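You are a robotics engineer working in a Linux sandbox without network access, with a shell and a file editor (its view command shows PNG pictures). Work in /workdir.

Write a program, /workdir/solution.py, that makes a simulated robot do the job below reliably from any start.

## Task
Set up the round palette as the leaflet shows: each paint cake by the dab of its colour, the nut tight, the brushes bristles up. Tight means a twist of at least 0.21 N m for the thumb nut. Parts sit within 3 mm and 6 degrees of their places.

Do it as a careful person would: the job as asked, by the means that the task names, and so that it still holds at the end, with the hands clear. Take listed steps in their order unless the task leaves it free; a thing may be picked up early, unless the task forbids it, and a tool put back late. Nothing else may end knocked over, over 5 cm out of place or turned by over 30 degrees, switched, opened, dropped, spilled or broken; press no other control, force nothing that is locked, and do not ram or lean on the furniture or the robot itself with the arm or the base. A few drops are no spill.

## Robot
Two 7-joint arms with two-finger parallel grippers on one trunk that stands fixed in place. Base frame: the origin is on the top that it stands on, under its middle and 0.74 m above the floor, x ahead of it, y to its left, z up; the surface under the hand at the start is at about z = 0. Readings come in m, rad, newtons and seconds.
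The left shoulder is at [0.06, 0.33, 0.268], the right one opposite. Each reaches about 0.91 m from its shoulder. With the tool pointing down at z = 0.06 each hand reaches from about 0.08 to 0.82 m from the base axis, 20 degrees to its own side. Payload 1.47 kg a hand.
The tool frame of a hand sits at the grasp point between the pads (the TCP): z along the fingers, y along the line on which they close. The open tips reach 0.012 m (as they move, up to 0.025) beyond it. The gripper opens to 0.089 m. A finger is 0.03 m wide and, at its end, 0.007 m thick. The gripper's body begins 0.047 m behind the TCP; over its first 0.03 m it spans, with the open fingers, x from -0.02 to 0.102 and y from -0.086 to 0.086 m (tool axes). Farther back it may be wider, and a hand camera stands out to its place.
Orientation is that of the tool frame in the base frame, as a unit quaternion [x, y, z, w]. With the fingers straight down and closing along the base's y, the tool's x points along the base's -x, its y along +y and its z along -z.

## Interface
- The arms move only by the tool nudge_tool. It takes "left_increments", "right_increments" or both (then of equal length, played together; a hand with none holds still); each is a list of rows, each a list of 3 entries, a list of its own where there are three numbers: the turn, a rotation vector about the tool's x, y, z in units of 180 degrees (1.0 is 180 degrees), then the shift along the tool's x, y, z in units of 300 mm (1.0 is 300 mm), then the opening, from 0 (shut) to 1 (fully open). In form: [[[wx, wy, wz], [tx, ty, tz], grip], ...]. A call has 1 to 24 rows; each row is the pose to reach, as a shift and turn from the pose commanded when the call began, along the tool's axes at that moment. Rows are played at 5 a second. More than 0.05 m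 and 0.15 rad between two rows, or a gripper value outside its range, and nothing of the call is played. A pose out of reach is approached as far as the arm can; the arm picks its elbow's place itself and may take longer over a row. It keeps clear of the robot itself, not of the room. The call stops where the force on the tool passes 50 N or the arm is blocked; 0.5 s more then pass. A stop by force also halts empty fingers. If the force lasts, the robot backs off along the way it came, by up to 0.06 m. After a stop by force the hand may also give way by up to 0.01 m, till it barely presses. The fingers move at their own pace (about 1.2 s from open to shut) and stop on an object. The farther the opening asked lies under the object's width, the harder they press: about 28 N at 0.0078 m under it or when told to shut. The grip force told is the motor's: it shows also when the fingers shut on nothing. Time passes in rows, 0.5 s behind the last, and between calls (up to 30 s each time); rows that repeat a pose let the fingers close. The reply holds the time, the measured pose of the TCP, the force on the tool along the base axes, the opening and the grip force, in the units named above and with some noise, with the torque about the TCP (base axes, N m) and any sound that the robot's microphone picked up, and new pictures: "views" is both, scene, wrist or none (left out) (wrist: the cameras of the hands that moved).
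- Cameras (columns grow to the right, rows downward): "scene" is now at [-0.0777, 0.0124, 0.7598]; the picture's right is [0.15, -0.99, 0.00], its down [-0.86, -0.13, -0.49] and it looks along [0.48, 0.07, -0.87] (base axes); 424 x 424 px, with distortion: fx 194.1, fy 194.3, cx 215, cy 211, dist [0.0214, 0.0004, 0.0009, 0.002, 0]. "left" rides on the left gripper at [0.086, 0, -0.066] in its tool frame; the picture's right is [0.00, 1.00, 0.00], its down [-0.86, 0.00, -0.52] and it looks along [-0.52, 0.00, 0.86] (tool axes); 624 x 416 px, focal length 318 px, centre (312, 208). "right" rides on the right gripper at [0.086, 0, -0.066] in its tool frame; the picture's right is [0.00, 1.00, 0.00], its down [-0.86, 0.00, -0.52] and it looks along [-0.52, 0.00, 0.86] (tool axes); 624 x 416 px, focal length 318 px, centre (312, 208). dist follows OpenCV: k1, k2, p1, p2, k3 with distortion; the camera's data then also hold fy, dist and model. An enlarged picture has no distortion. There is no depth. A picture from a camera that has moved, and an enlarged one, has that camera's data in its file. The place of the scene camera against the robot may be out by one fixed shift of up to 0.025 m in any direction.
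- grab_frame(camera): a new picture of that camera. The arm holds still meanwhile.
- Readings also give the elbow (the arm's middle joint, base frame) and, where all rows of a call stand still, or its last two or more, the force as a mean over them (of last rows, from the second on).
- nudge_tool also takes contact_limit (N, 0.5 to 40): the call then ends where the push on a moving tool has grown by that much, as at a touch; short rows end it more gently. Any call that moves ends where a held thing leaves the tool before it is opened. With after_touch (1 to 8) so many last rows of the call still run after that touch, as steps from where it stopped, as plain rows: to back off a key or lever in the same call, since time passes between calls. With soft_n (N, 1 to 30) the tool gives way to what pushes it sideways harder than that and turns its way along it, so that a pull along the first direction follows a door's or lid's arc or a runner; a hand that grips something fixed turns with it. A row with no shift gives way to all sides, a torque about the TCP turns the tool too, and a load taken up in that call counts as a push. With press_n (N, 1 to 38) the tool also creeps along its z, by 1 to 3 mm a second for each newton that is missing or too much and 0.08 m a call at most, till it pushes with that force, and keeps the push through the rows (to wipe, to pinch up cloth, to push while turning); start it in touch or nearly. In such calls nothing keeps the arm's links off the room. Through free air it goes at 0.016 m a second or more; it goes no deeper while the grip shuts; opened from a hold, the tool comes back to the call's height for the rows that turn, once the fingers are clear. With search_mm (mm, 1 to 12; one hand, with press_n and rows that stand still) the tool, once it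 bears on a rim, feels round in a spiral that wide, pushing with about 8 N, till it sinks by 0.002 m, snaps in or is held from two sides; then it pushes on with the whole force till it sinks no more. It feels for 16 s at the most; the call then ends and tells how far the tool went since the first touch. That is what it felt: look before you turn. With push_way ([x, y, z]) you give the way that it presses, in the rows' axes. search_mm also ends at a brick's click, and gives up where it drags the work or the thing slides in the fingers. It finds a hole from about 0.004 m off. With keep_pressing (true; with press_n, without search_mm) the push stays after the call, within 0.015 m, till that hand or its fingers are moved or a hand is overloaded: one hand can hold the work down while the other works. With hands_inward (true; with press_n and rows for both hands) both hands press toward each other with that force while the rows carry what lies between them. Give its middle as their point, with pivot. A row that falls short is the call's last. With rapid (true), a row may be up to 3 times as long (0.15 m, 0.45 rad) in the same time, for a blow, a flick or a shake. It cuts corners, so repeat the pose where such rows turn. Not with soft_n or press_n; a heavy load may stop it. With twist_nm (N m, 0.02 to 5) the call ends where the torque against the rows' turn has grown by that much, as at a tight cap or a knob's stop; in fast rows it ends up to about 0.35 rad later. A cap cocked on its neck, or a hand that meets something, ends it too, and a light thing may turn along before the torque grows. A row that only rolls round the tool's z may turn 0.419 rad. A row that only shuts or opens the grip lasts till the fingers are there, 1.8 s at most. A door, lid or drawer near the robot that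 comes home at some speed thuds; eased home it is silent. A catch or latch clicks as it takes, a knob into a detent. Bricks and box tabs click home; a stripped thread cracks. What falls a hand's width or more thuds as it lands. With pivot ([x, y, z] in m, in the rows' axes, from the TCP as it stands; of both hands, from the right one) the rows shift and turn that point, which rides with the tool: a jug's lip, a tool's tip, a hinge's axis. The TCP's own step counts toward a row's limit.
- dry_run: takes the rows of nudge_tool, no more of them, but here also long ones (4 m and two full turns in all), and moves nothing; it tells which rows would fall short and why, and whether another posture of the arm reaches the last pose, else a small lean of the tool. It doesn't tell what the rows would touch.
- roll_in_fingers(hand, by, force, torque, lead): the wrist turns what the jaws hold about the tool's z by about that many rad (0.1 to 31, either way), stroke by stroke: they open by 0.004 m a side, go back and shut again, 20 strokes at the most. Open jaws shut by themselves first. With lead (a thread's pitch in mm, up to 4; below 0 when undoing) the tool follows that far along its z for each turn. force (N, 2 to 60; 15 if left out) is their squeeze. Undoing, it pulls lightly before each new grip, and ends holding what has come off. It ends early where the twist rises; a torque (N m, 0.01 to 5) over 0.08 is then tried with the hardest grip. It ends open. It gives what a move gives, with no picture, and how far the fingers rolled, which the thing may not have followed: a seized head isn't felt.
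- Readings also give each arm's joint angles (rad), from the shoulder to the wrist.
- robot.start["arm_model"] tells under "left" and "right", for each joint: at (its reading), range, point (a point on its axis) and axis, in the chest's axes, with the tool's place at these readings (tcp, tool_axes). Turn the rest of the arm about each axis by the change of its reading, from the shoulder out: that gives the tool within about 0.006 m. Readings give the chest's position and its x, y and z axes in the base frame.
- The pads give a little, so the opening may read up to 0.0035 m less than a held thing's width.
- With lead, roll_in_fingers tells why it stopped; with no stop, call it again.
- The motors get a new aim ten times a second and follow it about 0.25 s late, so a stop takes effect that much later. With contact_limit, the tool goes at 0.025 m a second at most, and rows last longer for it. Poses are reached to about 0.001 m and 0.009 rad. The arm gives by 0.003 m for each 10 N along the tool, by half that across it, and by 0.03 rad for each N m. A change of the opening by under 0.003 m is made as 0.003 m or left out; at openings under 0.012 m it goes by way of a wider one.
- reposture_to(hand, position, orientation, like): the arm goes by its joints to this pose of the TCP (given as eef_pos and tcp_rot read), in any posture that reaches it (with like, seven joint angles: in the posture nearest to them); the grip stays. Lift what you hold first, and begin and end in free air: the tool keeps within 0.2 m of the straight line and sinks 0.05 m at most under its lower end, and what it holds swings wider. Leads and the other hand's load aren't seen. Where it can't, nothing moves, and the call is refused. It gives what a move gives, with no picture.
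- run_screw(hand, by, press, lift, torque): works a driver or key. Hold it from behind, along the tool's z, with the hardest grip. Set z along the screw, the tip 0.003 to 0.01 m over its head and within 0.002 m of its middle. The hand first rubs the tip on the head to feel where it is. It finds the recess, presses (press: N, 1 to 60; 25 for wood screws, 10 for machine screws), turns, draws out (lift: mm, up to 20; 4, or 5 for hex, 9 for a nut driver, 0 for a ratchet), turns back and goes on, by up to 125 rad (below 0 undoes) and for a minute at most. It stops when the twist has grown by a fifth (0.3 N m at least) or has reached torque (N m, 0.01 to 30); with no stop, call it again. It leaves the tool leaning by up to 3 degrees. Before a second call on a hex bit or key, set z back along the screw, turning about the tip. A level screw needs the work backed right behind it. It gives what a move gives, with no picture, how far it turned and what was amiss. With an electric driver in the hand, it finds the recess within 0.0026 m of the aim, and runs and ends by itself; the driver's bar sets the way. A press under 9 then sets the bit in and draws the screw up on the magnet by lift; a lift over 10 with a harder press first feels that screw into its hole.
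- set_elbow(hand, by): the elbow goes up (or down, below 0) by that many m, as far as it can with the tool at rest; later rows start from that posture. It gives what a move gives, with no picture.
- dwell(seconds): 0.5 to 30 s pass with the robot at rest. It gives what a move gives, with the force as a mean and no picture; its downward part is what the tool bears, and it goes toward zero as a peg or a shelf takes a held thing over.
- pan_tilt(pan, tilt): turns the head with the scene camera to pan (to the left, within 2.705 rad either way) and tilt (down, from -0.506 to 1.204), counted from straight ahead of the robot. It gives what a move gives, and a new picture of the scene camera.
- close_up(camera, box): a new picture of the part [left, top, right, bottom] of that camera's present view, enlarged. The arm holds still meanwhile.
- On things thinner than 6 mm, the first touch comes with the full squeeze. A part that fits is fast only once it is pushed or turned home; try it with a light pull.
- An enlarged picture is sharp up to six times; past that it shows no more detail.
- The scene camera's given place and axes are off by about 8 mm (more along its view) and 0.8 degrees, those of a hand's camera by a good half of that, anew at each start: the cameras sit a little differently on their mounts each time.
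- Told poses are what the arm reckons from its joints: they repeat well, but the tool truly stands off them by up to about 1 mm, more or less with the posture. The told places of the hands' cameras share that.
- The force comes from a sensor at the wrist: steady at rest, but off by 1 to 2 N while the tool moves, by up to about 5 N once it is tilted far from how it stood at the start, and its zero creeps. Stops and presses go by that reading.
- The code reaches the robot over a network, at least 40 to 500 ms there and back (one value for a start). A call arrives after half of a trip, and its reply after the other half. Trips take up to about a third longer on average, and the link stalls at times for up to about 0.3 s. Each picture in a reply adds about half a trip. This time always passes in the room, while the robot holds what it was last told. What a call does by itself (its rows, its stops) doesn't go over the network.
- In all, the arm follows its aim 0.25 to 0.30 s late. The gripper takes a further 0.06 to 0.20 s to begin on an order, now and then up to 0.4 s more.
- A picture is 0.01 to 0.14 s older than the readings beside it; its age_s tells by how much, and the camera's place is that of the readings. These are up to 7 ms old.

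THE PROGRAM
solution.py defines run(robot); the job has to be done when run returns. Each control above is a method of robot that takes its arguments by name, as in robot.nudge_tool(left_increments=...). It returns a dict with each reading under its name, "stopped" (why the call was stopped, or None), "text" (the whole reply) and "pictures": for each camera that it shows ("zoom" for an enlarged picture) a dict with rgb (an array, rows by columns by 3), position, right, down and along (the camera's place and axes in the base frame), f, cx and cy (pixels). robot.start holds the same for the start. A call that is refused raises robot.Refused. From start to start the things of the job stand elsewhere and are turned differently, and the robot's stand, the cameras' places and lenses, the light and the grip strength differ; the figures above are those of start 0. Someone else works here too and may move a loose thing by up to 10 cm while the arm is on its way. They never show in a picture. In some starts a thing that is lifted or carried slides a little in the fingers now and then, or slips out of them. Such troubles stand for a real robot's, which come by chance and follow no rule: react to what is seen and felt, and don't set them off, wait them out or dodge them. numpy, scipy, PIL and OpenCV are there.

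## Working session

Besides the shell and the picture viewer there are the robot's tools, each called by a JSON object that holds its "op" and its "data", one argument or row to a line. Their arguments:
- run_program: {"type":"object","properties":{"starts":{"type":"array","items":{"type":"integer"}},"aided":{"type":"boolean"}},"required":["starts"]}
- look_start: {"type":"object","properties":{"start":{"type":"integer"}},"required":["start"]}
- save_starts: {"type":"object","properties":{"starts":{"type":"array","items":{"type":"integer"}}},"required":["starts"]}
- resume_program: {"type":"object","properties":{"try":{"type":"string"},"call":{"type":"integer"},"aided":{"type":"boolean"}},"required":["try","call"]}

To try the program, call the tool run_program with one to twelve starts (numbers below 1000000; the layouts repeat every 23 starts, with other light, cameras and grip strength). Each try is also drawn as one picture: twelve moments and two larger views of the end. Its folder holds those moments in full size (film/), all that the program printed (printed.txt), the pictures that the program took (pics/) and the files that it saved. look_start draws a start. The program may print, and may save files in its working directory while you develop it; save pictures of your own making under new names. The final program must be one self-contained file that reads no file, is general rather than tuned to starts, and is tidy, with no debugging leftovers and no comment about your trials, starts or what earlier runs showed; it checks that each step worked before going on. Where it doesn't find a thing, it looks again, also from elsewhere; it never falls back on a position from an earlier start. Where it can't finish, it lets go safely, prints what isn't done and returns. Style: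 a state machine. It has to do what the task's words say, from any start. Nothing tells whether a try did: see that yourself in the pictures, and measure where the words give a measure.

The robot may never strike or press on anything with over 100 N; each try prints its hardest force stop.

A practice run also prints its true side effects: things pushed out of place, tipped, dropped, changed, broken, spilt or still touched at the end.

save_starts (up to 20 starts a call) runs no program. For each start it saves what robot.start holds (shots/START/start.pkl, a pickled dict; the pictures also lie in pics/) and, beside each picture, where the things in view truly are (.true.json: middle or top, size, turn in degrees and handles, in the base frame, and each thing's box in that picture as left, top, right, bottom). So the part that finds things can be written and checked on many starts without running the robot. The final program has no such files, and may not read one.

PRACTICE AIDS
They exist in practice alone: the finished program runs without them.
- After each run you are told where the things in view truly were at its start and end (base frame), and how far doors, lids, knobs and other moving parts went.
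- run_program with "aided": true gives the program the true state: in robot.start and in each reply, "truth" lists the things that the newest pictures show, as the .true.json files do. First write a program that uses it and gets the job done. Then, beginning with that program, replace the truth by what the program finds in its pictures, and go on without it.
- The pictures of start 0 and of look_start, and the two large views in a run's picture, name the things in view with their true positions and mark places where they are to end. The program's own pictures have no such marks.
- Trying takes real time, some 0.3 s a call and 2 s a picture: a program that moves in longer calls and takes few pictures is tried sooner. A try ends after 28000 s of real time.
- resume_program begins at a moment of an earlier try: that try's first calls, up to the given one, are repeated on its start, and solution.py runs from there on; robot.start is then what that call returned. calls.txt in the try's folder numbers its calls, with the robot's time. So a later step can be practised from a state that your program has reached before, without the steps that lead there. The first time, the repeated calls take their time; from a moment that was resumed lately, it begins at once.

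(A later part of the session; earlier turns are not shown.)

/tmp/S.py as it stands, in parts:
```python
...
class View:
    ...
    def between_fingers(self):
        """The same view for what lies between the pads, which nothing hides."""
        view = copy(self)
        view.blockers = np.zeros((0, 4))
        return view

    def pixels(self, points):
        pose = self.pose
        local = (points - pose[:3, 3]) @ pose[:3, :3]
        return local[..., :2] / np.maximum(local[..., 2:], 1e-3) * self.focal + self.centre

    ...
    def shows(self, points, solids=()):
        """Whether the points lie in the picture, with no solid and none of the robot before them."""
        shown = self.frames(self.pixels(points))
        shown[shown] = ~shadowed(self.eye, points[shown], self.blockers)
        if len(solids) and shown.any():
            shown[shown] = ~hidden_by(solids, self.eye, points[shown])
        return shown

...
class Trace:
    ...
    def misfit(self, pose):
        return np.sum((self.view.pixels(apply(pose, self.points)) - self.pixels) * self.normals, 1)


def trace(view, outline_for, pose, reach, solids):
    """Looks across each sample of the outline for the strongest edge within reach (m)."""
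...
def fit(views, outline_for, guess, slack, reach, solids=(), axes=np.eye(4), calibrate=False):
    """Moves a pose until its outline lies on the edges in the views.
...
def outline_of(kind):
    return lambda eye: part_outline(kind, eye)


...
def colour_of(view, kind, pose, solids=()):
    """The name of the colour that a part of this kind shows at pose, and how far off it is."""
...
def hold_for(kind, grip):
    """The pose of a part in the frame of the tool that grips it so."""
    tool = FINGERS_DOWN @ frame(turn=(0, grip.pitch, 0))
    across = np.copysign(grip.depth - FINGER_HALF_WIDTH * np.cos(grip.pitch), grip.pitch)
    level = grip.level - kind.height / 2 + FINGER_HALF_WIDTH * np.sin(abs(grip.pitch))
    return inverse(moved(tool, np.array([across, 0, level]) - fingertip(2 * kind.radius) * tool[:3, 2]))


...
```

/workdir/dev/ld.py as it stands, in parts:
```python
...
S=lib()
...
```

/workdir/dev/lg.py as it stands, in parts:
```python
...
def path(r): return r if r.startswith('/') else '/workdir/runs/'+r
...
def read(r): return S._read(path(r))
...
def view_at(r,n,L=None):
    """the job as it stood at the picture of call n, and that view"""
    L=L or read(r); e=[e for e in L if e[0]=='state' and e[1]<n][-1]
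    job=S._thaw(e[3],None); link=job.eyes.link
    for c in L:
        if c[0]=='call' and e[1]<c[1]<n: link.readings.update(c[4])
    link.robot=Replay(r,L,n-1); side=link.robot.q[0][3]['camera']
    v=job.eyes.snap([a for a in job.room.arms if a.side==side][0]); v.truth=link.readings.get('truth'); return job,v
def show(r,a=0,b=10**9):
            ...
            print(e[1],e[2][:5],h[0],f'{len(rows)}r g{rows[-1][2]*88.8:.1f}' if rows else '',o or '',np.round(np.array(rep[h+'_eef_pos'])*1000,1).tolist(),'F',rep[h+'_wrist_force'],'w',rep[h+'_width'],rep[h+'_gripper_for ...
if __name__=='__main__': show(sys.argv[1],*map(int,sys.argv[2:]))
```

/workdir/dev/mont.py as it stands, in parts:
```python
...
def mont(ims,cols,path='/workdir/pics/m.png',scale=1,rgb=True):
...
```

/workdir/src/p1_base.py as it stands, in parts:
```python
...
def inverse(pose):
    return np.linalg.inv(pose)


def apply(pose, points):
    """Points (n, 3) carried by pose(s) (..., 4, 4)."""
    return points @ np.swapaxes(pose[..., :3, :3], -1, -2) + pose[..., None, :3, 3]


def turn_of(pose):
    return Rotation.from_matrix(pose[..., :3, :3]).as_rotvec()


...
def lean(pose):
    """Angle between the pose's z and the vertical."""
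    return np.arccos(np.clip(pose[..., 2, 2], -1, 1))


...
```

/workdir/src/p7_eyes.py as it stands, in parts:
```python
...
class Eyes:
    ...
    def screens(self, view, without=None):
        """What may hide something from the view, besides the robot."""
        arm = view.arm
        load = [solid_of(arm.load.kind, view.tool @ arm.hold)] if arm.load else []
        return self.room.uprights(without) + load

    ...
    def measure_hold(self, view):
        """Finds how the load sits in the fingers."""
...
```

{"op": "run_program", "data": {
  "starts": [2,4,6,7,8,9],
  "aided": true
}}

```text
start 2: the program ran to its end; ended at 708 s after 391 calls; force stops 0; side effects: none; picture: runs/018_start2/film.png
truly, at the start (base frame, m): palette dish middle [0.35, 0.08, 0.05], turned -90.0 degrees; yellow paint cake middle [0.379, 0.273, 0.01], turned -160.0 degrees; orange paint cake middle [0.138, 0.101, 0.01], turned 179.0 degrees; red paint cake middle [0.083, -0.14, 0.01], turned -20.0 degrees; pink paint cake middle [0.32, -0.206, 0.01], turned 149.0 degrees; purple paint cake middle [0.468, -0.115, 0.01], turned 98.0 degrees; blue paint cake middle [0.252, -0.108, 0.01], turned 164.0 degrees; teal paint cake middle [0.459, 0.357, 0.01], turned -109.0 degrees; green paint cake middle [0.171, -0.124, 0.01], turned 85.0 degrees; beige paint cake middle [0.198, 0.259, 0.01], turned -154.0 degrees; brown paint cake middle [0.35, 0.36, 0.01], turned -142.0 degrees; grey paint cake middle [0.317, -0.132, 0.01], turned -64.0 degrees; black paint cake middle [0.278, 0.285, 0.01], turned 167.0 degrees; brush plate middle [0.453, 0.273, 0.007], turned 16.0 degrees; brush plate middle [0.611, 0.432, 0.007], turned 152.0 degrees; spacer sleeve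 middle [0.097, 0.013, 0.025], turned -177.0 degrees
truly, at the end (base frame, m): palette dish middle [0.35, 0.08, 0.05], turned -90.0 degrees; yellow paint cake middle [0.445, 0.08, 0.022], turned -1.0 degrees; orange paint cake middle [0.433, 0.033, 0.022], turned -109.0 degrees; red paint cake middle [0.397, -0.003, 0.022], turned 165.0 degrees; pink paint cake middle [0.351, -0.015, 0.022], turned 29.0 degrees; purple paint cake middle [0.303, -0.002, 0.022], turned -160.0 degrees; blue paint cake middle [0.267, 0.033, 0.022], turned 45.0 degrees; teal paint cake middle [0.255, 0.08, 0.022], turned -149.0 degrees; green paint cake middle [0.268, 0.127, 0.022], turned 69.0 degrees; beige paint cake middle [0.303, 0.163, 0.022], turned -90.0 degrees; brown paint cake middle [0.35, 0.175, 0.022], turned 157.0 degrees; grey paint cake middle [0.398, 0.163, 0.022], turned -143.0 degrees; black paint cake middle [0.433, 0.128, 0.022], turned 34.0 degrees; brush plate middle [0.35, 0.08, 0.019], turned 0.0 degrees; brush plate middle [0.35, 0.08, 0.083], turned -180.0 degrees; class brush middle [0.265, 0.473, 0.018], turned -90.0 degrees
approach: the thumb nut is not where it was
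approach: the thumb nut is not where it was
verify: the thumb nut does not sit in its place
search: the thumb nut is not to be found
DEV STOP
calls 391 sim 707 real 879 cpu 58

start 4: the program ran to its end; ended at 1261 s after 487 calls; force stops 0; side effects: none; picture: runs/018_start4/film.png
truly, at the start (base frame, m): palette dish middle [0.3, -0.27, 0.05], turned -90.0 degrees; yellow paint cake middle [0.321, -0.075, 0.01], turned -81.0 degrees; orange paint cake middle [0.166, -0.09, 0.01], turned 108.0 degrees; red paint cake middle [0.113, -0.455, 0.01], turned 145.0 degrees; pink paint cake middle [0.327, -0.472, 0.01], turned -95.0 degrees; purple paint cake middle [0.258, -0.525, 0.01], turned 180.0 degrees; blue paint cake middle [0.262, -0.459, 0.01], turned -93.0 degrees; teal paint cake middle [0.341, 0.008, 0.01], turned -117.0 degrees; green paint cake middle [0.18, -0.475, 0.01], turned -95.0 degrees; beige paint cake middle [0.025, -0.092, 0.01], turned -18.0 degrees; brown paint cake middle [0.183, -0.011, 0.01], turned -118.0 degrees; grey paint cake middle [0.397, -0.46, 0.01], turned 30.0 degrees; black paint cake middle [0.251, -0.07, 0.01], turned -98.0 degrees; brush plate middle [0.419, -0.08, 0.007], turned -165.0 degrees; brush plate middle [0.561, 0.071, 0.007], turned 16.0 degrees; spacer sleeve middle [0.469, -0.151, 0.025], turned 160.0 degrees
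truly, at the end (base frame, m): palette dish middle [0.3, -0.27, 0.05], turned -90.0 degrees; yellow paint cake middle [0.395, -0.27, 0.022], turned 103.0 degrees; orange paint cake middle [0.383, -0.318, 0.022], turned -169.0 degrees; red paint cake middle [0.348, -0.352, 0.022], turned -155.0 degrees; pink paint cake middle [0.3, -0.365, 0.022], turned -35.0 degrees; purple paint cake middle [0.252, -0.352, 0.022], turned 133.0 degrees; blue paint cake middle [0.217, -0.317, 0.022], turned -51.0 degrees; teal paint cake middle [0.205, -0.269, 0.022], turned -119.0 degrees; green paint cake middle [0.217, -0.222, 0.022], turned 4.0 degrees; beige paint cake middle [0.252, -0.187, 0.022], turned -138.0 degrees; brown paint cake middle [0.3, -0.174, 0.022], turned -139.0 degrees; grey paint cake middle [0.348, -0.187, 0.022], turned -7.0 degrees; black paint cake middle [0.382, -0.222, 0.022], turned -139.0 degrees; brush plate middle [0.3, -0.27, 0.019], turned -180.0 degrees; brush plate middle [0.3, -0.27, 0.083], turned -90.0 degrees; class brush middle [0.299, 0.138, 0.018], turned -83.0 degrees
insert: the brush stopped 66.8 mm over its seat
verify: the brush does not sit in its place
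search: the brush is not to be found
search: the brush is not to be found
DEV STOP
calls 487 sim 1260 real 2794 cpu 66

start 6: the program ran to its end; ended at 678 s after 419 calls; force stops 0; side effects: none; picture: runs/018_start6/film.png
truly, at the start (base frame, m): palette dish middle [0.35, 0.08, 0.05], turned -90.0 degrees; yellow paint cake middle [0.404, 0.286, 0.01], turned -92.0 degrees; orange paint cake middle [0.25, 0.261, 0.01], turned -132.0 degrees; red paint cake middle [0.149, -0.167, 0.01], turned 20.0 degrees; pink paint cake middle [0.231, -0.209, 0.01], turned -77.0 degrees; purple paint cake middle [0.358, -0.186, 0.01], turned -97.0 degrees; blue paint cake middle [0.363, -0.094, 0.01], turned -90.0 degrees; teal paint cake middle [0.396, 0.352, 0.01], turned -28.0 degrees; green paint cake middle [0.194, -0.1, 0.01], turned 170.0 degrees; beige paint cake middle [0.082, 0.216, 0.01], turned -106.0 degrees; brown paint cake middle [0.311, 0.376, 0.01], turned 46.0 degrees; grey paint cake middle [0.455, -0.12, 0.01], turned 84.0 degrees; black paint cake middle [0.316, 0.281, 0.01], turned -87.0 degrees; brush plate middle [0.495, 0.295, 0.007], turned 33.0 degrees; brush plate middle [0.562, 0.395, 0.007], turned 30.0 degrees; spacer sleeve middle [0.517, -0.119, 0.025], turned 96.0 degrees
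truly, at the end (base frame, m): palette dish middle [0.35, 0.08, 0.05], turned -90.0 degrees; yellow paint cake middle [0.446, 0.08, 0.022], turned 105.0 degrees; orange paint cake middle [0.433, 0.032, 0.022], turned -46.0 degrees; red paint cake middle [0.397, -0.002, 0.022], turned 139.0 degrees; pink paint cake middle [0.35, -0.014, 0.022], turned 64.0 degrees; purple paint cake middle [0.302, -0.002, 0.022], turned 99.0 degrees; blue paint cake middle [0.267, 0.032, 0.022], turned 48.0 degrees; teal paint cake middle [0.255, 0.08, 0.022], turned -166.0 degrees; green paint cake middle [0.267, 0.127, 0.022], turned -170.0 degrees; beige paint cake middle [0.303, 0.163, 0.022], turned -7.0 degrees; brown paint cake middle [0.35, 0.175, 0.022], turned 106.0 degrees; grey paint cake middle [0.398, 0.162, 0.022], turned 171.0 degrees; black paint cake middle [0.433, 0.127, 0.022], turned -28.0 degrees; brush plate middle [0.35, 0.08, 0.083], turned 0.0 degrees; brush plate middle [0.35, 0.08, 0.019], turned 180.0 degrees; class brush middle [0.263, 0.478, 0.018], turned -94.0 degrees
grasp: the left hand was stopped: stopped in row 5 (left hand): the held thing left the tool; the commanded pose is now the measured one
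approach: the thumb nut is not where it was
verify: the thumb nut does not sit in its place
search: the thumb nut is not to be found
search: the thumb nut is not to be found
DEV STOP
calls 419 sim 677 real 807 cpu 65

start 7: the program ran to its end; ended at 217 s after 150 calls; force stops 0; side effects: pa orange is still touched; picture: runs/018_start7/film.png
truly, at the start (base frame, m): palette dish middle [0.343, 0.067, 0.05], turned -91.0 degrees; yellow paint cake middle [0.364, 0.281, 0.01], turned -83.0 degrees; orange paint cake middle [0.152, 0.204, 0.01], turned 140.0 degrees; red paint cake middle [0.218, -0.192, 0.01], turned -80.0 degrees; pink paint cake middle [0.442, -0.215, 0.01], turned -89.0 degrees; purple paint cake middle [0.362, -0.21, 0.01], turned 174.0 degrees; blue paint cake middle [0.239, -0.113, 0.01], turned -68.0 degrees; teal paint cake middle [0.439, 0.319, 0.01], turned -80.0 degrees; green paint cake middle [0.113, -0.018, 0.01], turned 84.0 degrees; beige paint cake middle [0.205, 0.405, 0.01], turned 158.0 degrees; brown paint cake middle [0.224, 0.246, 0.01], turned 75.0 degrees; grey paint cake middle [0.421, -0.122, 0.01], turned -78.0 degrees; black paint cake middle [0.282, 0.342, 0.01], turned -113.0 degrees; brush plate middle [0.57, 0.346, 0.007], turned -99.0 degrees; brush plate middle [0.52, 0.477, 0.007], turned -4.0 degrees; spacer sleeve middle [0.514, -0.018, 0.025], turned 100.0 degrees
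truly, at the end (base frame, m): palette dish middle [0.384, 0.106, 0.05], turned -92.0 degrees; yellow paint cake middle [0.364, 0.281, 0.01], turned -83.0 degrees; orange paint cake middle [0.464, 0.056, 0.125], turned 92.0 degrees; red paint cake middle [0.429, 0.023, 0.022], turned 57.0 degrees; pink paint cake middle [0.382, 0.011, 0.022], turned 29.0 degrees; purple paint cake middle [0.362, -0.21, 0.01], turned 174.0 degrees; blue paint cake middle [0.239, -0.113, 0.01], turned -68.0 degrees; teal paint cake middle [0.439, 0.319, 0.01], turned -80.0 degrees; green paint cake middle [0.113, -0.018, 0.01], turned 84.0 degrees; beige paint cake middle [0.205, 0.405, 0.01], turned 158.0 degrees; brown paint cake middle [0.224, 0.246, 0.01], turned 75.0 degrees; grey paint cake middle [0.421, -0.122, 0.01], turned -78.0 degrees; black paint cake middle [0.282, 0.342, 0.01], turned -113.0 degrees; brush plate middle [0.57, 0.346, 0.007], turned -99.0 degrees; brush plate middle [0.52, 0.477, 0.007], turned -4.0 degrees; spacer sleeve middle [0.514, -0.018, 0.025], turned 100.0 degrees
survey: the views of the dish do not agree
align: the dish is not where it was
align: the dish is not where it was
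align: the dish is not where it was
align: the dish is not where it was
DEV STOP
calls 150 sim 217 real 267 cpu 32

start 8: the program ran to its end; ended at 131 s after 89 calls; force stops 0; side effects: pa red is still touched; picture: runs/018_start8/film.png
truly, at the start (base frame, m): palette dish middle [0.386, 0.079, 0.05], turned -90.0 degrees; yellow paint cake middle [0.368, 0.287, 0.01], turned -89.0 degrees; orange paint cake middle [0.09, 0.089, 0.01], turned 103.0 degrees; red paint cake middle [0.161, -0.189, 0.01], turned 52.0 degrees; pink paint cake middle [0.258, -0.201, 0.01], turned 73.0 degrees; purple paint cake middle [0.45, -0.144, 0.01], turned -65.0 degrees; blue paint cake middle [0.264, -0.127, 0.01], turned -88.0 degrees; teal paint cake middle [0.393, 0.365, 0.01], turned -88.0 degrees; green paint cake middle [0.196, -0.089, 0.01], turned -35.0 degrees; beige paint cake middle [0.195, 0.28, 0.01], turned 167.0 degrees; brown paint cake middle [0.247, 0.357, 0.01], turned -29.0 degrees; grey paint cake middle [0.365, -0.133, 0.01], turned -75.0 degrees; black paint cake middle [0.3, 0.272, 0.01], turned -93.0 degrees; brush plate middle [0.458, 0.284, 0.007], turned -71.0 degrees; brush plate middle [0.615, 0.343, 0.007], turned -4.0 degrees; spacer sleeve middle [0.481, -0.23, 0.025], turned -56.0 degrees
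truly, at the end (base frame, m): palette dish middle [0.386, 0.079, 0.05], turned -90.0 degrees; yellow paint cake middle [0.368, 0.287, 0.01], turned -89.0 degrees; orange paint cake middle [0.09, 0.089, 0.01], turned 103.0 degrees; red paint cake middle [0.433, -0.001, 0.125], turned 11.0 degrees; pink paint cake middle [0.385, -0.016, 0.022], turned 13.0 degrees; purple paint cake middle [0.45, -0.144, 0.01], turned -65.0 degrees; blue paint cake middle [0.264, -0.127, 0.01], turned -88.0 degrees; teal paint cake middle [0.393, 0.365, 0.01], turned -88.0 degrees; green paint cake middle [0.196, -0.089, 0.01], turned -35.0 degrees; beige paint cake middle [0.195, 0.28, 0.01], turned 167.0 degrees; brown paint cake middle [0.247, 0.357, 0.01], turned -29.0 degrees; grey paint cake middle [0.365, -0.133, 0.01], turned -75.0 degrees; black paint cake middle [0.3, 0.272, 0.01], turned -93.0 degrees; brush plate middle [0.458, 0.284, 0.007], turned -71.0 degrees; brush plate middle [0.615, 0.343, 0.007], turned -4.0 degrees; spacer sleeve middle [0.481, -0.23, 0.025], turned -56.0 degrees
align: the dish is not where it was
align: the dish is not where it was
align: the dish is not where it was
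align: the dish is not where it was
DEV STOP
calls 89 sim 131 real 180 cpu 25

start 9: the program ran to its end; ended at 160 s after 108 calls; force stops 0; side effects: pa orange is still touched; picture: runs/018_start9/film.png
truly, at the start (base frame, m): palette dish middle [0.35, 0.18, 0.05], turned -90.0 degrees; yellow paint cake middle [0.381, 0.383, 0.01], turned -80.0 degrees; red paint cake middle [0.165, -0.065, 0.01], turned 29.0 degrees; pink paint cake middle [0.287, -0.075, 0.01], turned -100.0 degrees; purple paint cake middle [0.431, -0.092, 0.01], turned -151.0 degrees; blue paint cake middle [0.305, -0.008, 0.01], turned -89.0 degrees; teal paint cake middle [0.387, 0.45, 0.01], turned -82.0 degrees; green paint cake middle [0.211, 0.001, 0.01], turned -106.0 degrees; grey paint cake middle [0.417, -0.001, 0.01], turned -101.0 degrees; brush plate middle [0.463, 0.369, 0.007], turned -169.0 degrees; brush plate middle [0.56, 0.441, 0.007], turned -4.0 degrees; spacer sleeve middle [0.104, 0.121, 0.025], turned -47.0 degrees; class brush middle [0.432, 0.562, 0.018], turned -106.0 degrees; class brush middle [0.419, 0.519, 0.018], turned -106.0 degrees; class brush middle [0.328, -0.189, 0.018], turned -118.0 degrees; class brush middle [0.307, -0.228, 0.018], turned -118.0 degrees
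truly, at the end (base frame, m): palette dish middle [0.35, 0.18, 0.05], turned -90.0 degrees; yellow paint cake middle [0.381, 0.383, 0.01], turned -80.0 degrees; orange paint cake middle [0.434, 0.134, 0.125], turned -109.0 degrees; red paint cake middle [0.398, 0.098, 0.022], turned 113.0 degrees; pink paint cake middle [0.35, 0.085, 0.022], turned 178.0 degrees; purple paint cake middle [0.431, -0.092, 0.01], turned -151.0 degrees; blue paint cake middle [0.305, -0.008, 0.01], turned -89.0 degrees; teal paint cake middle [0.387, 0.45, 0.01], turned -82.0 degrees; green paint cake middle [0.211, 0.001, 0.01], turned -106.0 degrees; grey paint cake middle [0.417, -0.001, 0.01], turned -101.0 degrees; black paint cake middle [0.246, 0.38, 0.01], turned -96.0 degrees; brush plate middle [0.463, 0.369, 0.007], turned -169.0 degrees; brush plate middle [0.56, 0.441, 0.007], turned -4.0 degrees; spacer sleeve middle [0.104, 0.121, 0.025], turned -47.0 degrees; class brush middle [0.432, 0.562, 0.018], turned -106.0 degrees; class brush middle [0.419, 0.519, 0.018], turned -106.0 degrees
align: the dish is not where it was
align: the dish is not where it was
align: the dish is not where it was
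align: the dish is not where it was
DEV STOP
calls 108 sim 160 real 211 cpu 28
```

```bash
cd /workdir && cat > /tmp/a.py <<'E'
import sys; sys.path[:0]=['/workdir/dev']
from lg import *
ims=[]
for r in ('018_start7','018_start8','018_start9','016_start3'):
    L=read(r); st=[e for e in L if e[0]=='state']
    n=[a[1] for a,b in zip(st,st[1:]) if a[2]=='ALIGN' and b[2]=='RECOVER'][0]+1
    job,v=view_at(r,n); job.eyes.measure_hold(v); solids=job.eyes.screens(v)
    f=S.fit([v],S.dish_outline,job.room.dish,S.ON_A_LEVEL,0.004,solids)
    dabs=S.apply(f.pose,S.SPOKES*S.DAB_RING+S.DAB_LEVEL*S.UP)
    print(r,n,job.grip,f.support,f.shown,v.shows(dabs,solids).sum())
    im=np.clip(v.image,0,255).astype(np.uint8).copy()
    t=S.trace(v,S.dish_outline,f.pose,0,solids)
    if t:
        for p,s,e in zip(v.pixels(S.apply(f.pose,t.points)),t.sharp,abs(t.misfit(f.pose))): cv2.circle(im,tuple(map(int,p.round())),1,(0,255,0) if s and e<1 else (255,0,0),-1)
    ims.append(im)
mont(ims,2)
E
python /tmp/a.py
```

```text
018_start7 135 Grip(pitch=-0.3, depth=0.021, level=0.008, cost=1) 0.822429906542056 0.4053030303030303 5
018_start8 74 Grip(pitch=-0.3, depth=0.021, level=0.008, cost=1) 0.8620689655172413 0.4393939393939394 5
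018_start9 93 Grip(pitch=-0.6, depth=0.018, level=0.008, cost=2) 0.8091603053435115 0.4962121212121212 7
016_start3 96 Grip(pitch=-0.6, depth=0.018, level=0.008, cost=2) 0.8609271523178808 0.571969696969697 7
```

View /workdir/pics/m.png

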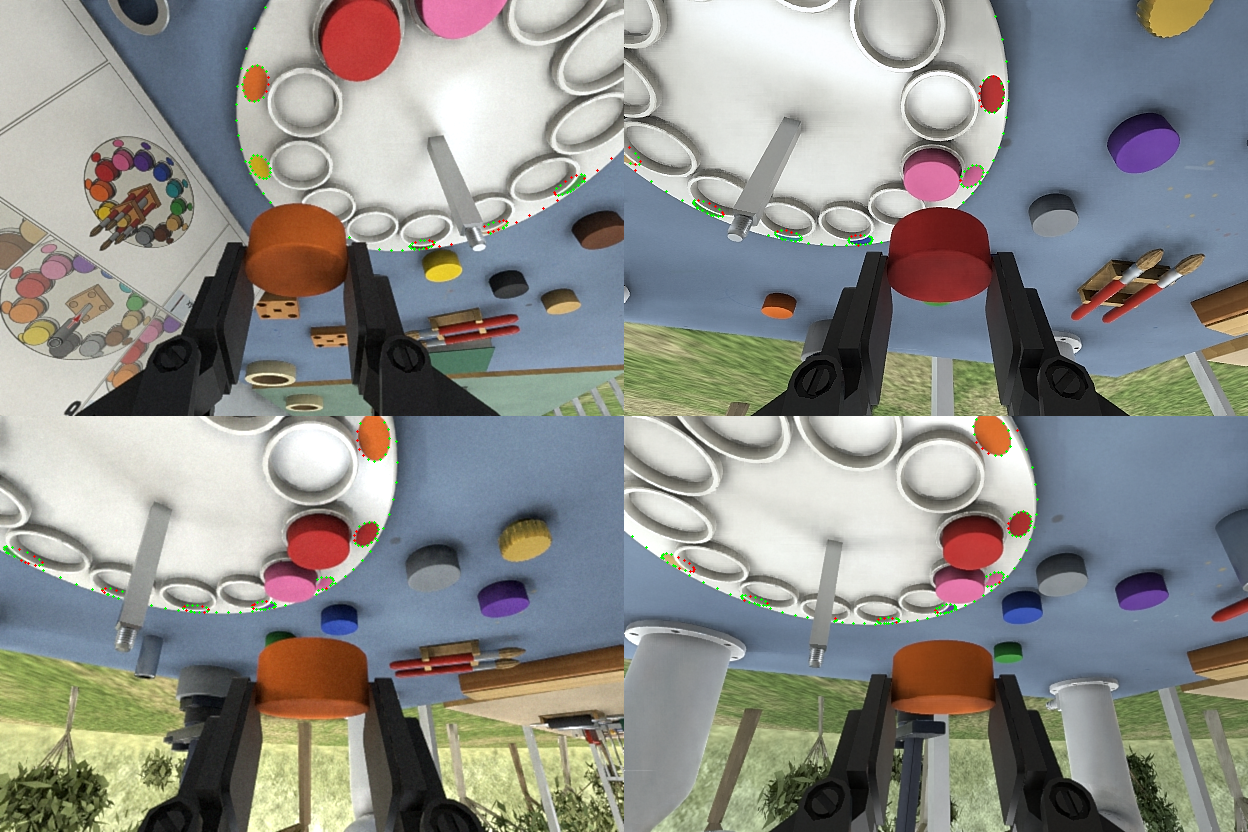

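```bash
cd /workdir && python dev/lg.py 018_start6 | awk '/APPROACH thumb/{f=1} f' | head -60 | cut -c1-190; python dev/lg.py 018_start4 | awk '/INSERT thumb/{f=1} f' | head -75 | cut -c1-210
```

```text
-- APPROACH thumb nut t=521
322 repos l   [441.2, 215.0, 228.6] F [0.4, 0.6, 0.6] w 0.0645 0.1 
323 repos l   [227.2, 659.1, 370.4] F [0.0, 0.5, 0.7] w 0.0645 0.1 
324 nudge r 1r g41.4  [229.7, -660.1, 369.6] F [0.6, 0.1, 0.1] w 0.0416 0.0 
325 repos r   [439.3, -180.4, 143.1] F [0.9, 0.0, 0.2] w 0.0416 0.0 
326 pic right
-- RECOVER thumb nut t=531
327 nudge r 1r g50.6  [439.4, -180.1, 143.3] F [0.7, 0.1, 0.0] w 0.0504 0.1 
328 nudge r 1r g50.6  [438.8, -180.2, 163.5] F [0.6, 0.4, -0.1] w 0.0504 0.1 
-- CHOOSE thumb nut t=534
-- SEARCH thumb nut t=534
329 repos r   [355.1, -180.4, 198.7] F [0.6, 0.4, 0.0] w 0.0504 0.0 
330 pic right
-- APPROACH thumb nut t=536
331 nudge r 1r g41.4  [355.2, -180.4, 198.7] F [0.6, 0.2, 0.1] w 0.0416 0.0 
332 repos r   [438.5, -179.6, 143.2] F [0.8, 0.0, -0.1] w 0.0416 0.1 
333 pic right
334 nudge r 2r g41.4  [439.3, -180.3, 78.7] F [0.7, 0.0, 0.4] w 0.0416 0.0 
-- GRASP thumb nut t=544
335 pic right
336 nudge r 2r g41.4 {'contact_limit': 5} [438.0, -179.8, 28.5] F [0.8, 0.1, 0.3] w 0.0416 0.0 
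337 nudge r 1r g17.4  [438.2, -180.5, 28.6] F [0.8, 0.1, 0.5] w 0.0273 24.8 
338 nudge r 6r g17.4  [437.6, -180.2, 143.2] F [0.6, 0.1, -0.6] w 0.0273 24.2 
-- CARRY thumb nut t=551
339 repos r   [350.0, 79.6, 158.9] F [0.6, 0.2, -0.6] w 0.0273 24.1 
-- ALIGN thumb nut t=554
340 pic right
341 nudge r 1r g17.4  [351.6, 84.8, 142.2] F [0.8, 0.2, -0.4] w 0.0273 24.2 
342 pic right
-- INSERT thumb nut t=557
343 nudge r 1r g17.4  [352.1, 84.5, 137.9] F [0.6, 0.1, -0.8] w 0.0273 24.5 
344 nudge r 1r g17.4 {'contact_limit': 8} [352.1, 84.3, 128.8] F [0.7, 0.4, -0.2] w 0.0273 25.2 
-- RELEASE thumb nut t=560
345 nudge r 1r g36.4  [352.1, 84.2, 128.8] F [0.7, 0.4, -0.1] w 0.0364 0.1 
346 nudge r 2r g36.4  [352.2, 84.9, 162.7] F [0.4, 0.6, 0.1] w 0.0364 0.1 
-- VERIFY thumb nut t=562
347 pic right
348 repos r   [342.0, 85.9, 226.0] F [0.4, 0.2, -0.1] w 0.0364 0.2 
349 pic right
350 repos r   [352.7, 89.2, 227.1] F [0.5, 0.1, -0.2] w 0.0364 0.1 
351 pic right
-- RECOVER thumb nut t=569
352 nudge r 1r g45.4  [352.8, 89.1, 226.8] F [0.7, 0.1, 0.0] w 0.0452 0.2 
353 nudge r 1r g45.4  [352.5, 88.4, 245.9] F [0.6, 0.1, 0.1] w 0.0452 0.0 
-- CHOOSE thumb nut t=572
-- SEARCH thumb nut t=572
354 repos r   [486.6, -113.9, 301.3] F [0.6, 0.5, 0.0] w 0.0452 0.1 
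355 repos r   [231.3, -658.9, 370.2] F [0.8, 0.4, -0.1] w 0.0452 0.0 
356 repos l   [487.7, 340.1, 309.4] F [0.0, 0.3, 0.8] w 0.0645 0.0 
357 repos l   [304.2, -60.1, 157.1] F [0.6, 0.9, 0.2] w 0.0645 0.1 
358 pic left
359 repos l   [410.8, 80.8, 206.5] F [-0.1, 0.3, 0.8] w 0.0645 0.0 
360 pic left
361 repos l   [229.5, 65.2, 378.1] F [0.0, 0.1, 0.5] w 0.0645 0.1 
362 pic left
363 repos l   [438.6, 100.1, 377.7] F [0.6, 0.5, -0.3] w 0.0645 0.0 
364 pic left
365 repos l   [29.5, 165.4, 378.5] F [0.5, 0.1, 0.0] w 0.0645 0.0 
366 pic left
367 repos l   [210.0, 314.2, 378.6] F [0.7, 0.3, 0.3] w 0.0645 0.2 
-- INSERT thumb nut t=532
331 nudge r 1r g17.4  [299.9, -270.0, 133.4] F [0.1, 0.5, -0.4] w 0.0275 25.9 
332 nudge r 1r g17.4 {'contact_limit': 8} [299.8, -269.9, 125.8] F [0.1, 0.1, 0.5] w 0.0275 25.4 stopped in row 1 : the force on the tool changed by as much as was ask
-- RELEASE thumb nut t=536
333 nudge r 1r g36.4  [299.8, -269.9, 125.7] F [0.0, 0.1, 0.1] w 0.0365 0.2 
334 nudge r 2r g36.4  [299.9, -270.0, 158.8] F [0.4, 0.2, -0.1] w 0.0365 0.0 
-- VERIFY thumb nut t=538
335 pic right
-- CHOOSE thumb nut t=538
-- TIGHTEN thumb nut t=538
336 nudge r 1r g36.4  [299.8, -270.0, 158.4] F [0.1, 0.2, -0.3] w 0.0365 0.1 
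337 repos r   [300.1, -269.2, 159.3] F [0.3, -0.1, -0.4] w 0.0365 0.1 
338 pic right
339 nudge r 1r g36.4 {'contact_limit': 5} [299.9, -269.4, 126.3] F [0.1, 0.0, -0.2] w 0.0365 0.2 
340 roll_ r  {'by': 20, 'force': 15, 'torque': 0.3, 'lead': 1.25} [300.4, -270.2, 122.6] F [0.1, 0.2, -0.2] w 0.0416 0.1 
341 roll_ r  {'by': 20, 'force': 15, 'torque': 0.3, 'lead': 1.25} [299.7, -269.7, 119.0] F [0.0, -0.1, -0.2] w 0.0413 0.2 
342 roll_ r  {'by': 20, 'force': 15, 'torque': 0.3, 'lead': 1.25} [299.7, -269.3, 117.1] F [-0.1, -0.1, -0.3] w 0.0413 0.0 the twist at the wrist rose to the torque asked for
-- RELEASE thumb nut t=707
343 nudge r 1r g36.4  [299.7, -269.3, 117.1] F [-0.2, -0.1, -0.3] w 0.0365 0.0 
344 nudge r 3r g36.4  [299.9, -269.0, 159.0] F [0.0, -0.1, -0.1] w 0.0365 0.2 
-- VERIFY thumb nut t=709
345 pic right
-- CHOOSE thumb nut t=709
-- APPROACH brush t=709
346 nudge r 1r g26.0  [299.9, -268.9, 159.2] F [-0.1, 0.0, 0.0] w 0.0264 0.0 
347 repos r   [352.8, 99.7, 140.7] F [0.3, 0.2, 0.5] w 0.0264 0.1 
348 pic right
349 nudge r 2r g26.0  [352.5, 99.5, 88.1] F [-0.1, 0.3, 0.3] w 0.0264 0.0 
-- GRASP brush t=719
350 pic right
351 nudge r 2r g26.0 {'contact_limit': 5} [352.7, 99.2, 38.0] F [-0.2, -0.3, 0.5] w 0.0264 0.1 
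352 nudge r 1r g2.0  [352.7, 99.2, 38.1] F [-0.3, -0.3, 0.7] w 0.012 22.3 
353 nudge r 6r g2.0  [352.4, 99.3, 141.1] F [0.1, 0.1, -0.2] w 0.012 22.1 
-- CARRY brush t=726
354 repos r   [363.4, -316.9, 209.0] F [0.0, 0.0, 0.0] w 0.0115 22.6 
355 pic right
356 repos r   [340.4, -243.1, 252.4] F [-0.3, 0.2, 0.1] w 0.0115 22.5 
-- ALIGN brush t=733
357 pic right
358 nudge r 2r g2.0  [343.6, -240.9, 232.8] F [0.1, -0.2, 0.5] w 0.0115 22.2 
359 pic right
-- INSERT brush t=734
360 nudge r 1r g2.0  [343.9, -240.9, 227.5] F [0.0, 0.0, 0.3] w 0.0115 21.8 
361 nudge r 9r g2.0 {'contact_limit': 8} [344.2, -241.4, 220.6] F [-0.1, -0.1, 0.2] w 0.0115 22.6 stopped in row 2 : the force on the tool changed by as much as was ask
362 nudge r 2r g2.0 {'press_n': 8, 'push_way': [0.815, -0.002, 0.58]} [345.0, -240.8, 220.4] F [-0.2, -0.1, 8.8] w 0.0115 22.3 
363 nudge r 2r g2.0 {'press_n': 8, 'push_way': [0.816, -0.002, 0.578], 'search_mm': 4} [344.4, -241.0, 218.2] F [0.3, 0.7, 9.3] w 0.0115 22.6 
364 nudge r 2r g2.0 {'press_n': 8, 'push_way': [0.816, -0.002, 0.578]} [344.6, -240.7, 218.2] F [-0.4, 0.2, 6.8] w 0.0115 22.8 
365 nudge r 2r g2.0 {'press_n': 8, 'push_way': [0.819, -0.004, 0.574], 'search_mm': 4} [343.8, -240.7, 216.2] F [0.4, -0.2, 6.3] w 0.0115 22.3 
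366 nudge r 2r g2.0 {'press_n': 8, 'push_way': [0.815, -0.005, 0.579]} [344.2, -240.8, 216.2] F [-0.1, 0.2, 5.9] w 0.0115 22.8 
367 nudge r 2r g2.0 {'press_n': 8, 'push_way': [0.816, -0.004, 0.578], 'search_mm': 4} [343.5, -240.1, 213.3] F [-0.7, -0.5, 8.9] w 0.0115 22.5 
368 nudge r 2r g2.0 {'press_n': 8, 'push_way': [0.819, -0.004, 0.574]} [343.7, -240.5, 213.3] F [-1.1, -0.2, 6.0] w 0.0115 22.5 
369 nudge r 2r g2.0 {'press_n': 8, 'push_way': [0.819, 0.0, 0.574], 'search_mm': 4} [342.9, -240.8, 211.5] F [0.7, -0.1, 8.9] w 0.0115 22.3 
-- RECOVER brush t=810
370 nudge r 2r g2.0  [341.7, -241.7, 244.3] F [-0.1, 0.1, 0.1] w 0.0115 22.5 
-- CARRY brush t=811
371 repos r   [275.2, -344.9, 208.4] F [-0.6, -0.3, -0.3] w 0.0115 22.4 
372 pic right
373 repos r   [344.8, -271.7, 247.7] F [-0.4, -0.5, 0.4] w 0.0115 22.9 
-- ALIGN brush t=818
374 pic right
375 nudge r 2r g2.0  [342.4, -270.7, 220.7] F [-0.4, -0.4, 0.3] w 0.0115 22.8 
376 pic right
-- INSERT brush t=820
377 nudge r 1r g2.0  [336.4, -266.5, 218.0] F [-0.4, 0.0, 0.2] w 0.0115 22.4 
378 nudge r 9r g2.0 {'contact_limit': 8} [336.8, -266.5, 211.6] F [-1.1, -0.3, 1.6] w 0.0115 21.7 stopped in row 2 : the force on the tool changed by as much as was ask
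379 nudge r 2r g2.0 {'press_n': 8, 'push_way': [0.801, 0.003, 0.599]} [337.2, -266.7, 211.5] F [-1.3, -0.7, 6.6] w 0.0115 22.8 
380 nudge r 2r g2.0 {'press_n': 8, 'push_way': [0.805, 0.001, 0.593], 'search_mm': 4} [336.7, -266.9, 209.2] F [-0.5, -0.7, 6.6] w 0.0115 22.8 
381 nudge r 2r g2.0 {'press_n': 8, 'push_way': [0.801, 0.007, 0.599]} [336.9, -266.8, 209.2] F [-0.3, -0.9, 7.1] w 0.0115 22.2 
382 nudge r 2r g2.0 {'press_n': 8, 'push_way': [0.801, 0.005, 0.599], 'search_mm': 4} [337.1, -265.4, 206.4] F [-1.4, -1.1, 9.2] w 0.0115 22.5 
383 nudge r 2r g2.0 {'press_n': 8, 'push_way': [0.804, 0.005, 0.594]} [336.7, -264.9, 206.5] F [-1.2, -0.5, 6.7] w 0.0115 23.0 
384 nudge r 2r g2.0 {'press_n': 8, 'push_way': [0.801, 0.007, 0.599], 'search_mm': 4} [336.1, -264.9, 203.7] F [-0.7, -0.4, 9.0] w 0.0115 23.5 
385 nudge r 2r g2.0 {'press_n': 8, 'push_way': [0.802, 0.007, 0.597]} [335.7, -265.0, 203.6] F [-0.3, 0.0, 8.8] w 0.0115 23.3 
386 nudge r 2r g2.0 {'press_n': 8, 'push_way': [0.803, 0.01, 0.595], 'search_mm': 4} [335.9, -266.0, 200.7] F [-0.2, -0.1, 8.2] w 0.0115 22.8 
387 nudge r 2r g2.0 {'press_n': 8, 'push_way': [0.801, 0.009, 0.599]} [336.1, -265.6, 200.6] F [-0.5, -0.4, 9.2] w 0.0115 23.6 
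388 nudge r 2r g2.0 {'press_n': 8, 'push_way': [0.802, 0.008, 0.598], 'search_mm': 4} [335.5, -265.2, 197.9] F [0.1, -0.4, 8.6] w 0.0115 23.4 
```

```bash
cd /workdir && cat >> dev/lg.py <<'E'
def overlay(v,items,crop=None,scale=1):
    im=np.clip(v.image,0,255).astype(np.uint8)
    x0,y0,x1,y1=crop or (0,0,*v.size); im=cv2.resize(im[y0:y1,x0:x1],None,fx=scale,fy=scale,interpolation=cv2.INTER_CUBIC)
    for outline,pose,solids in items:
        t=S.trace(v,outline,pose,0,solids)
        if t:
            for p,s,e in zip(v.pixels(S.apply(pose,t.points)),t.sharp,abs(t.misfit(pose))):
                q=(p-[x0,y0]+.5)*scale-.5; cv2.circle(im,tuple(map(int,q.round())),1,(0,255,0) if s and e<1.2 else (255,0,0) if s else (0,0,255),-1)
    return im
E
python - <<'E'
s=open('/workdir/dev/lg.py').read()
m="if __name__=='__main__': show(sys.argv[1],*map(int,sys.argv[2:]))\n"
open('/workdir/dev/lg.py','w').write(s.replace(m,'')+m)
E
cat > /tmp/a.py <<'E'
import sys; sys.path[:0]=['/workdir/dev']
from lg import *
ims=[]
for r,n in (('018_start6',326),('018_start6',335),('018_start6',340),('018_start6',342),('018_start6',347),('018_start4',330)):
    job,v=view_at(r,n); arm=v.arm; part=job.part
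    if arm.load:
        nom=S.hold_for(part.kind,job.grip); arm.hold=nom
        job.eyes.measure_hold(v); pose=v.tool@arm.hold; print(n,(arm.hold[:3,3]-nom[:3,3])*1000,np.degrees(S.turn_of(arm.hold@S.inverse(nom))))
    else:
        pose=part.pose; f=S.fit([v],S.outline_of(S.NUT),pose,S.ON_A_LEVEL,0.003); print(n,f.support,f.shown,S.colour_of(v,S.NUT,f.pose)); pose=f.pose
    c=v.pixels(pose[:3,3]).astype(int); h=65; c=np.clip(c,h,v.size-h)
    ims.append(overlay(v.between_fingers(),[(S.outline_of(S.NUT),pose,())],(c[0]-h,c[1]-h,c[0]+h,c[1]+h),3.6))
mont(ims,3)
E
python /tmp/a.py
```

```text
326 0.8813559322033898 1.0 (None, inf)
335 0.8833333333333333 1.0 ('brass', np.float64(0.07820239486667113))
340 [-5.4276  0.0315  3.2195] [ 0.1593 -0.2857 -0.0077]
342 [-10.5386   0.1202   7.357 ] [-0.5983 -4.2606 -0.0974]
347 0.19672131147540983 1.0 ('brass', np.float64(0.1926829957160289))
330 [ 0.305  -0.3253  0.0443] [ 0.1134  3.2266 -0.0125]
```

View /workdir/pics/m.png

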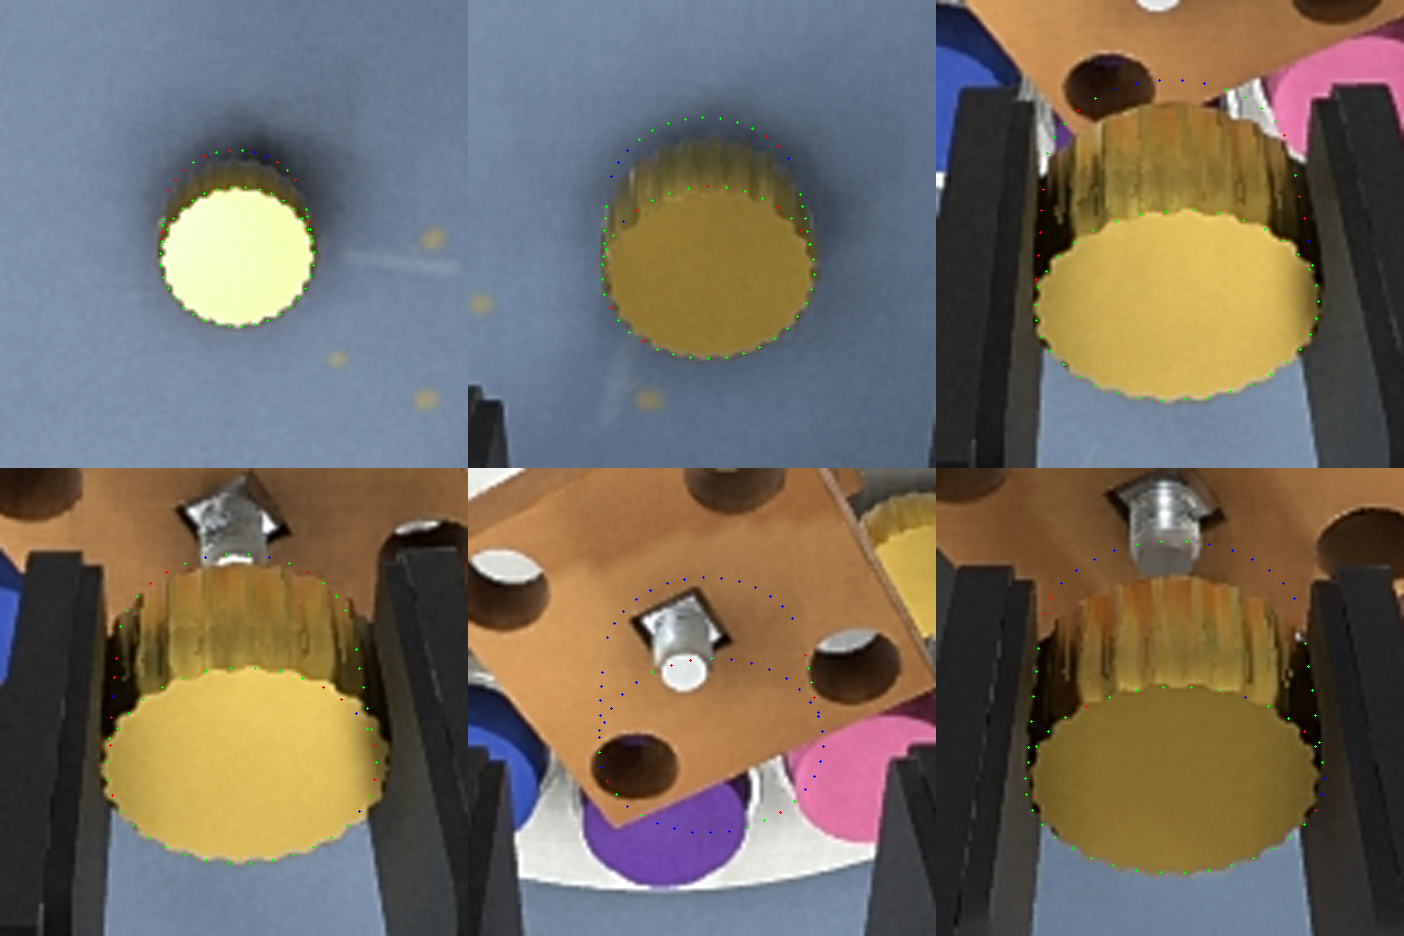

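```bash
cd /workdir && cat > /tmp/a.py <<'E'
import sys; sys.path[:0]=['/workdir/dev']
from lg import *
ims=[]
for r,n in (('018_start4',348),('018_start4',350),('018_start4',355),('018_start4',357),('018_start4',359),('018_start4',376)):
    job,v=view_at(r,n); arm=v.arm; part=job.part
    if arm.load:
        nom=S.hold_for(part.kind,job.grip); 
        if n!=376: arm.hold=nom
        job.eyes.measure_hold(v); pose=v.tool@arm.hold; print(n,(arm.hold[:3,3]-nom[:3,3])*1000,np.degrees(S.turn_of(arm.hold@S.inverse(nom))),pose[:3,3],np.degrees(S.lean(pose)))
        print([t for t in v.truth if 'class' in t['name']], job.grip)
    else:
        pose=part.pose; f=S.fit([v],S.outline_of(part.kind),pose,S.ON_A_LEVEL,0.003); print(n,f.support,f.shown,S.colour_of(v,part.kind,f.pose),f.pose[:3,3],[t['centre'] for t in v.truth if 'class' in t['name']]); pose=f.pose
    ims.append(overlay(v.between_fingers(),[(S.outline_of(part.kind),pose,())],None,1.2))
mont(ims,2)
E
python /tmp/a.py
```

```text
348 0.8947368421052632 1.0 ('lacquer', np.float64(0.1319411060967287)) [0.3016 0.0936 0.018 ] []
350 0.881578947368421 1.0 ('lacquer', np.float64(0.1747555519567667)) [0.3016 0.0937 0.018 ] []
355 [-3.2308 -0.1867  4.0103] [-0.0403 -2.4548  0.2438] [ 0.3239 -0.2867  0.1823] 85.94731338329319
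[] Grip(pitch=-1.0, depth=0.007, level=0.106, cost=0.7)
357 [-5.6617 -0.2853  7.4855] [ 0.0105 -3.018  -0.0584] [ 0.3151 -0.2508  0.201 ] 0.5405817497722393
[] Grip(pitch=-1.0, depth=0.007, level=0.106, cost=0.7)
359 [-5.6911 -0.2693  7.5313] [ 0.0245 -2.6917 -0.1218] [ 0.3188 -0.2492  0.1813] 0.33439366822578026
[] Grip(pitch=-1.0, depth=0.007, level=0.106, cost=0.7)
376 [-11.3073  -0.1112   7.0323] [-0.012   1.0973  0.0495] [ 0.3185 -0.2496  0.175 ] 1.3101143686280075
[] Grip(pitch=-1.0, depth=0.007, level=0.106, cost=0.7)
```

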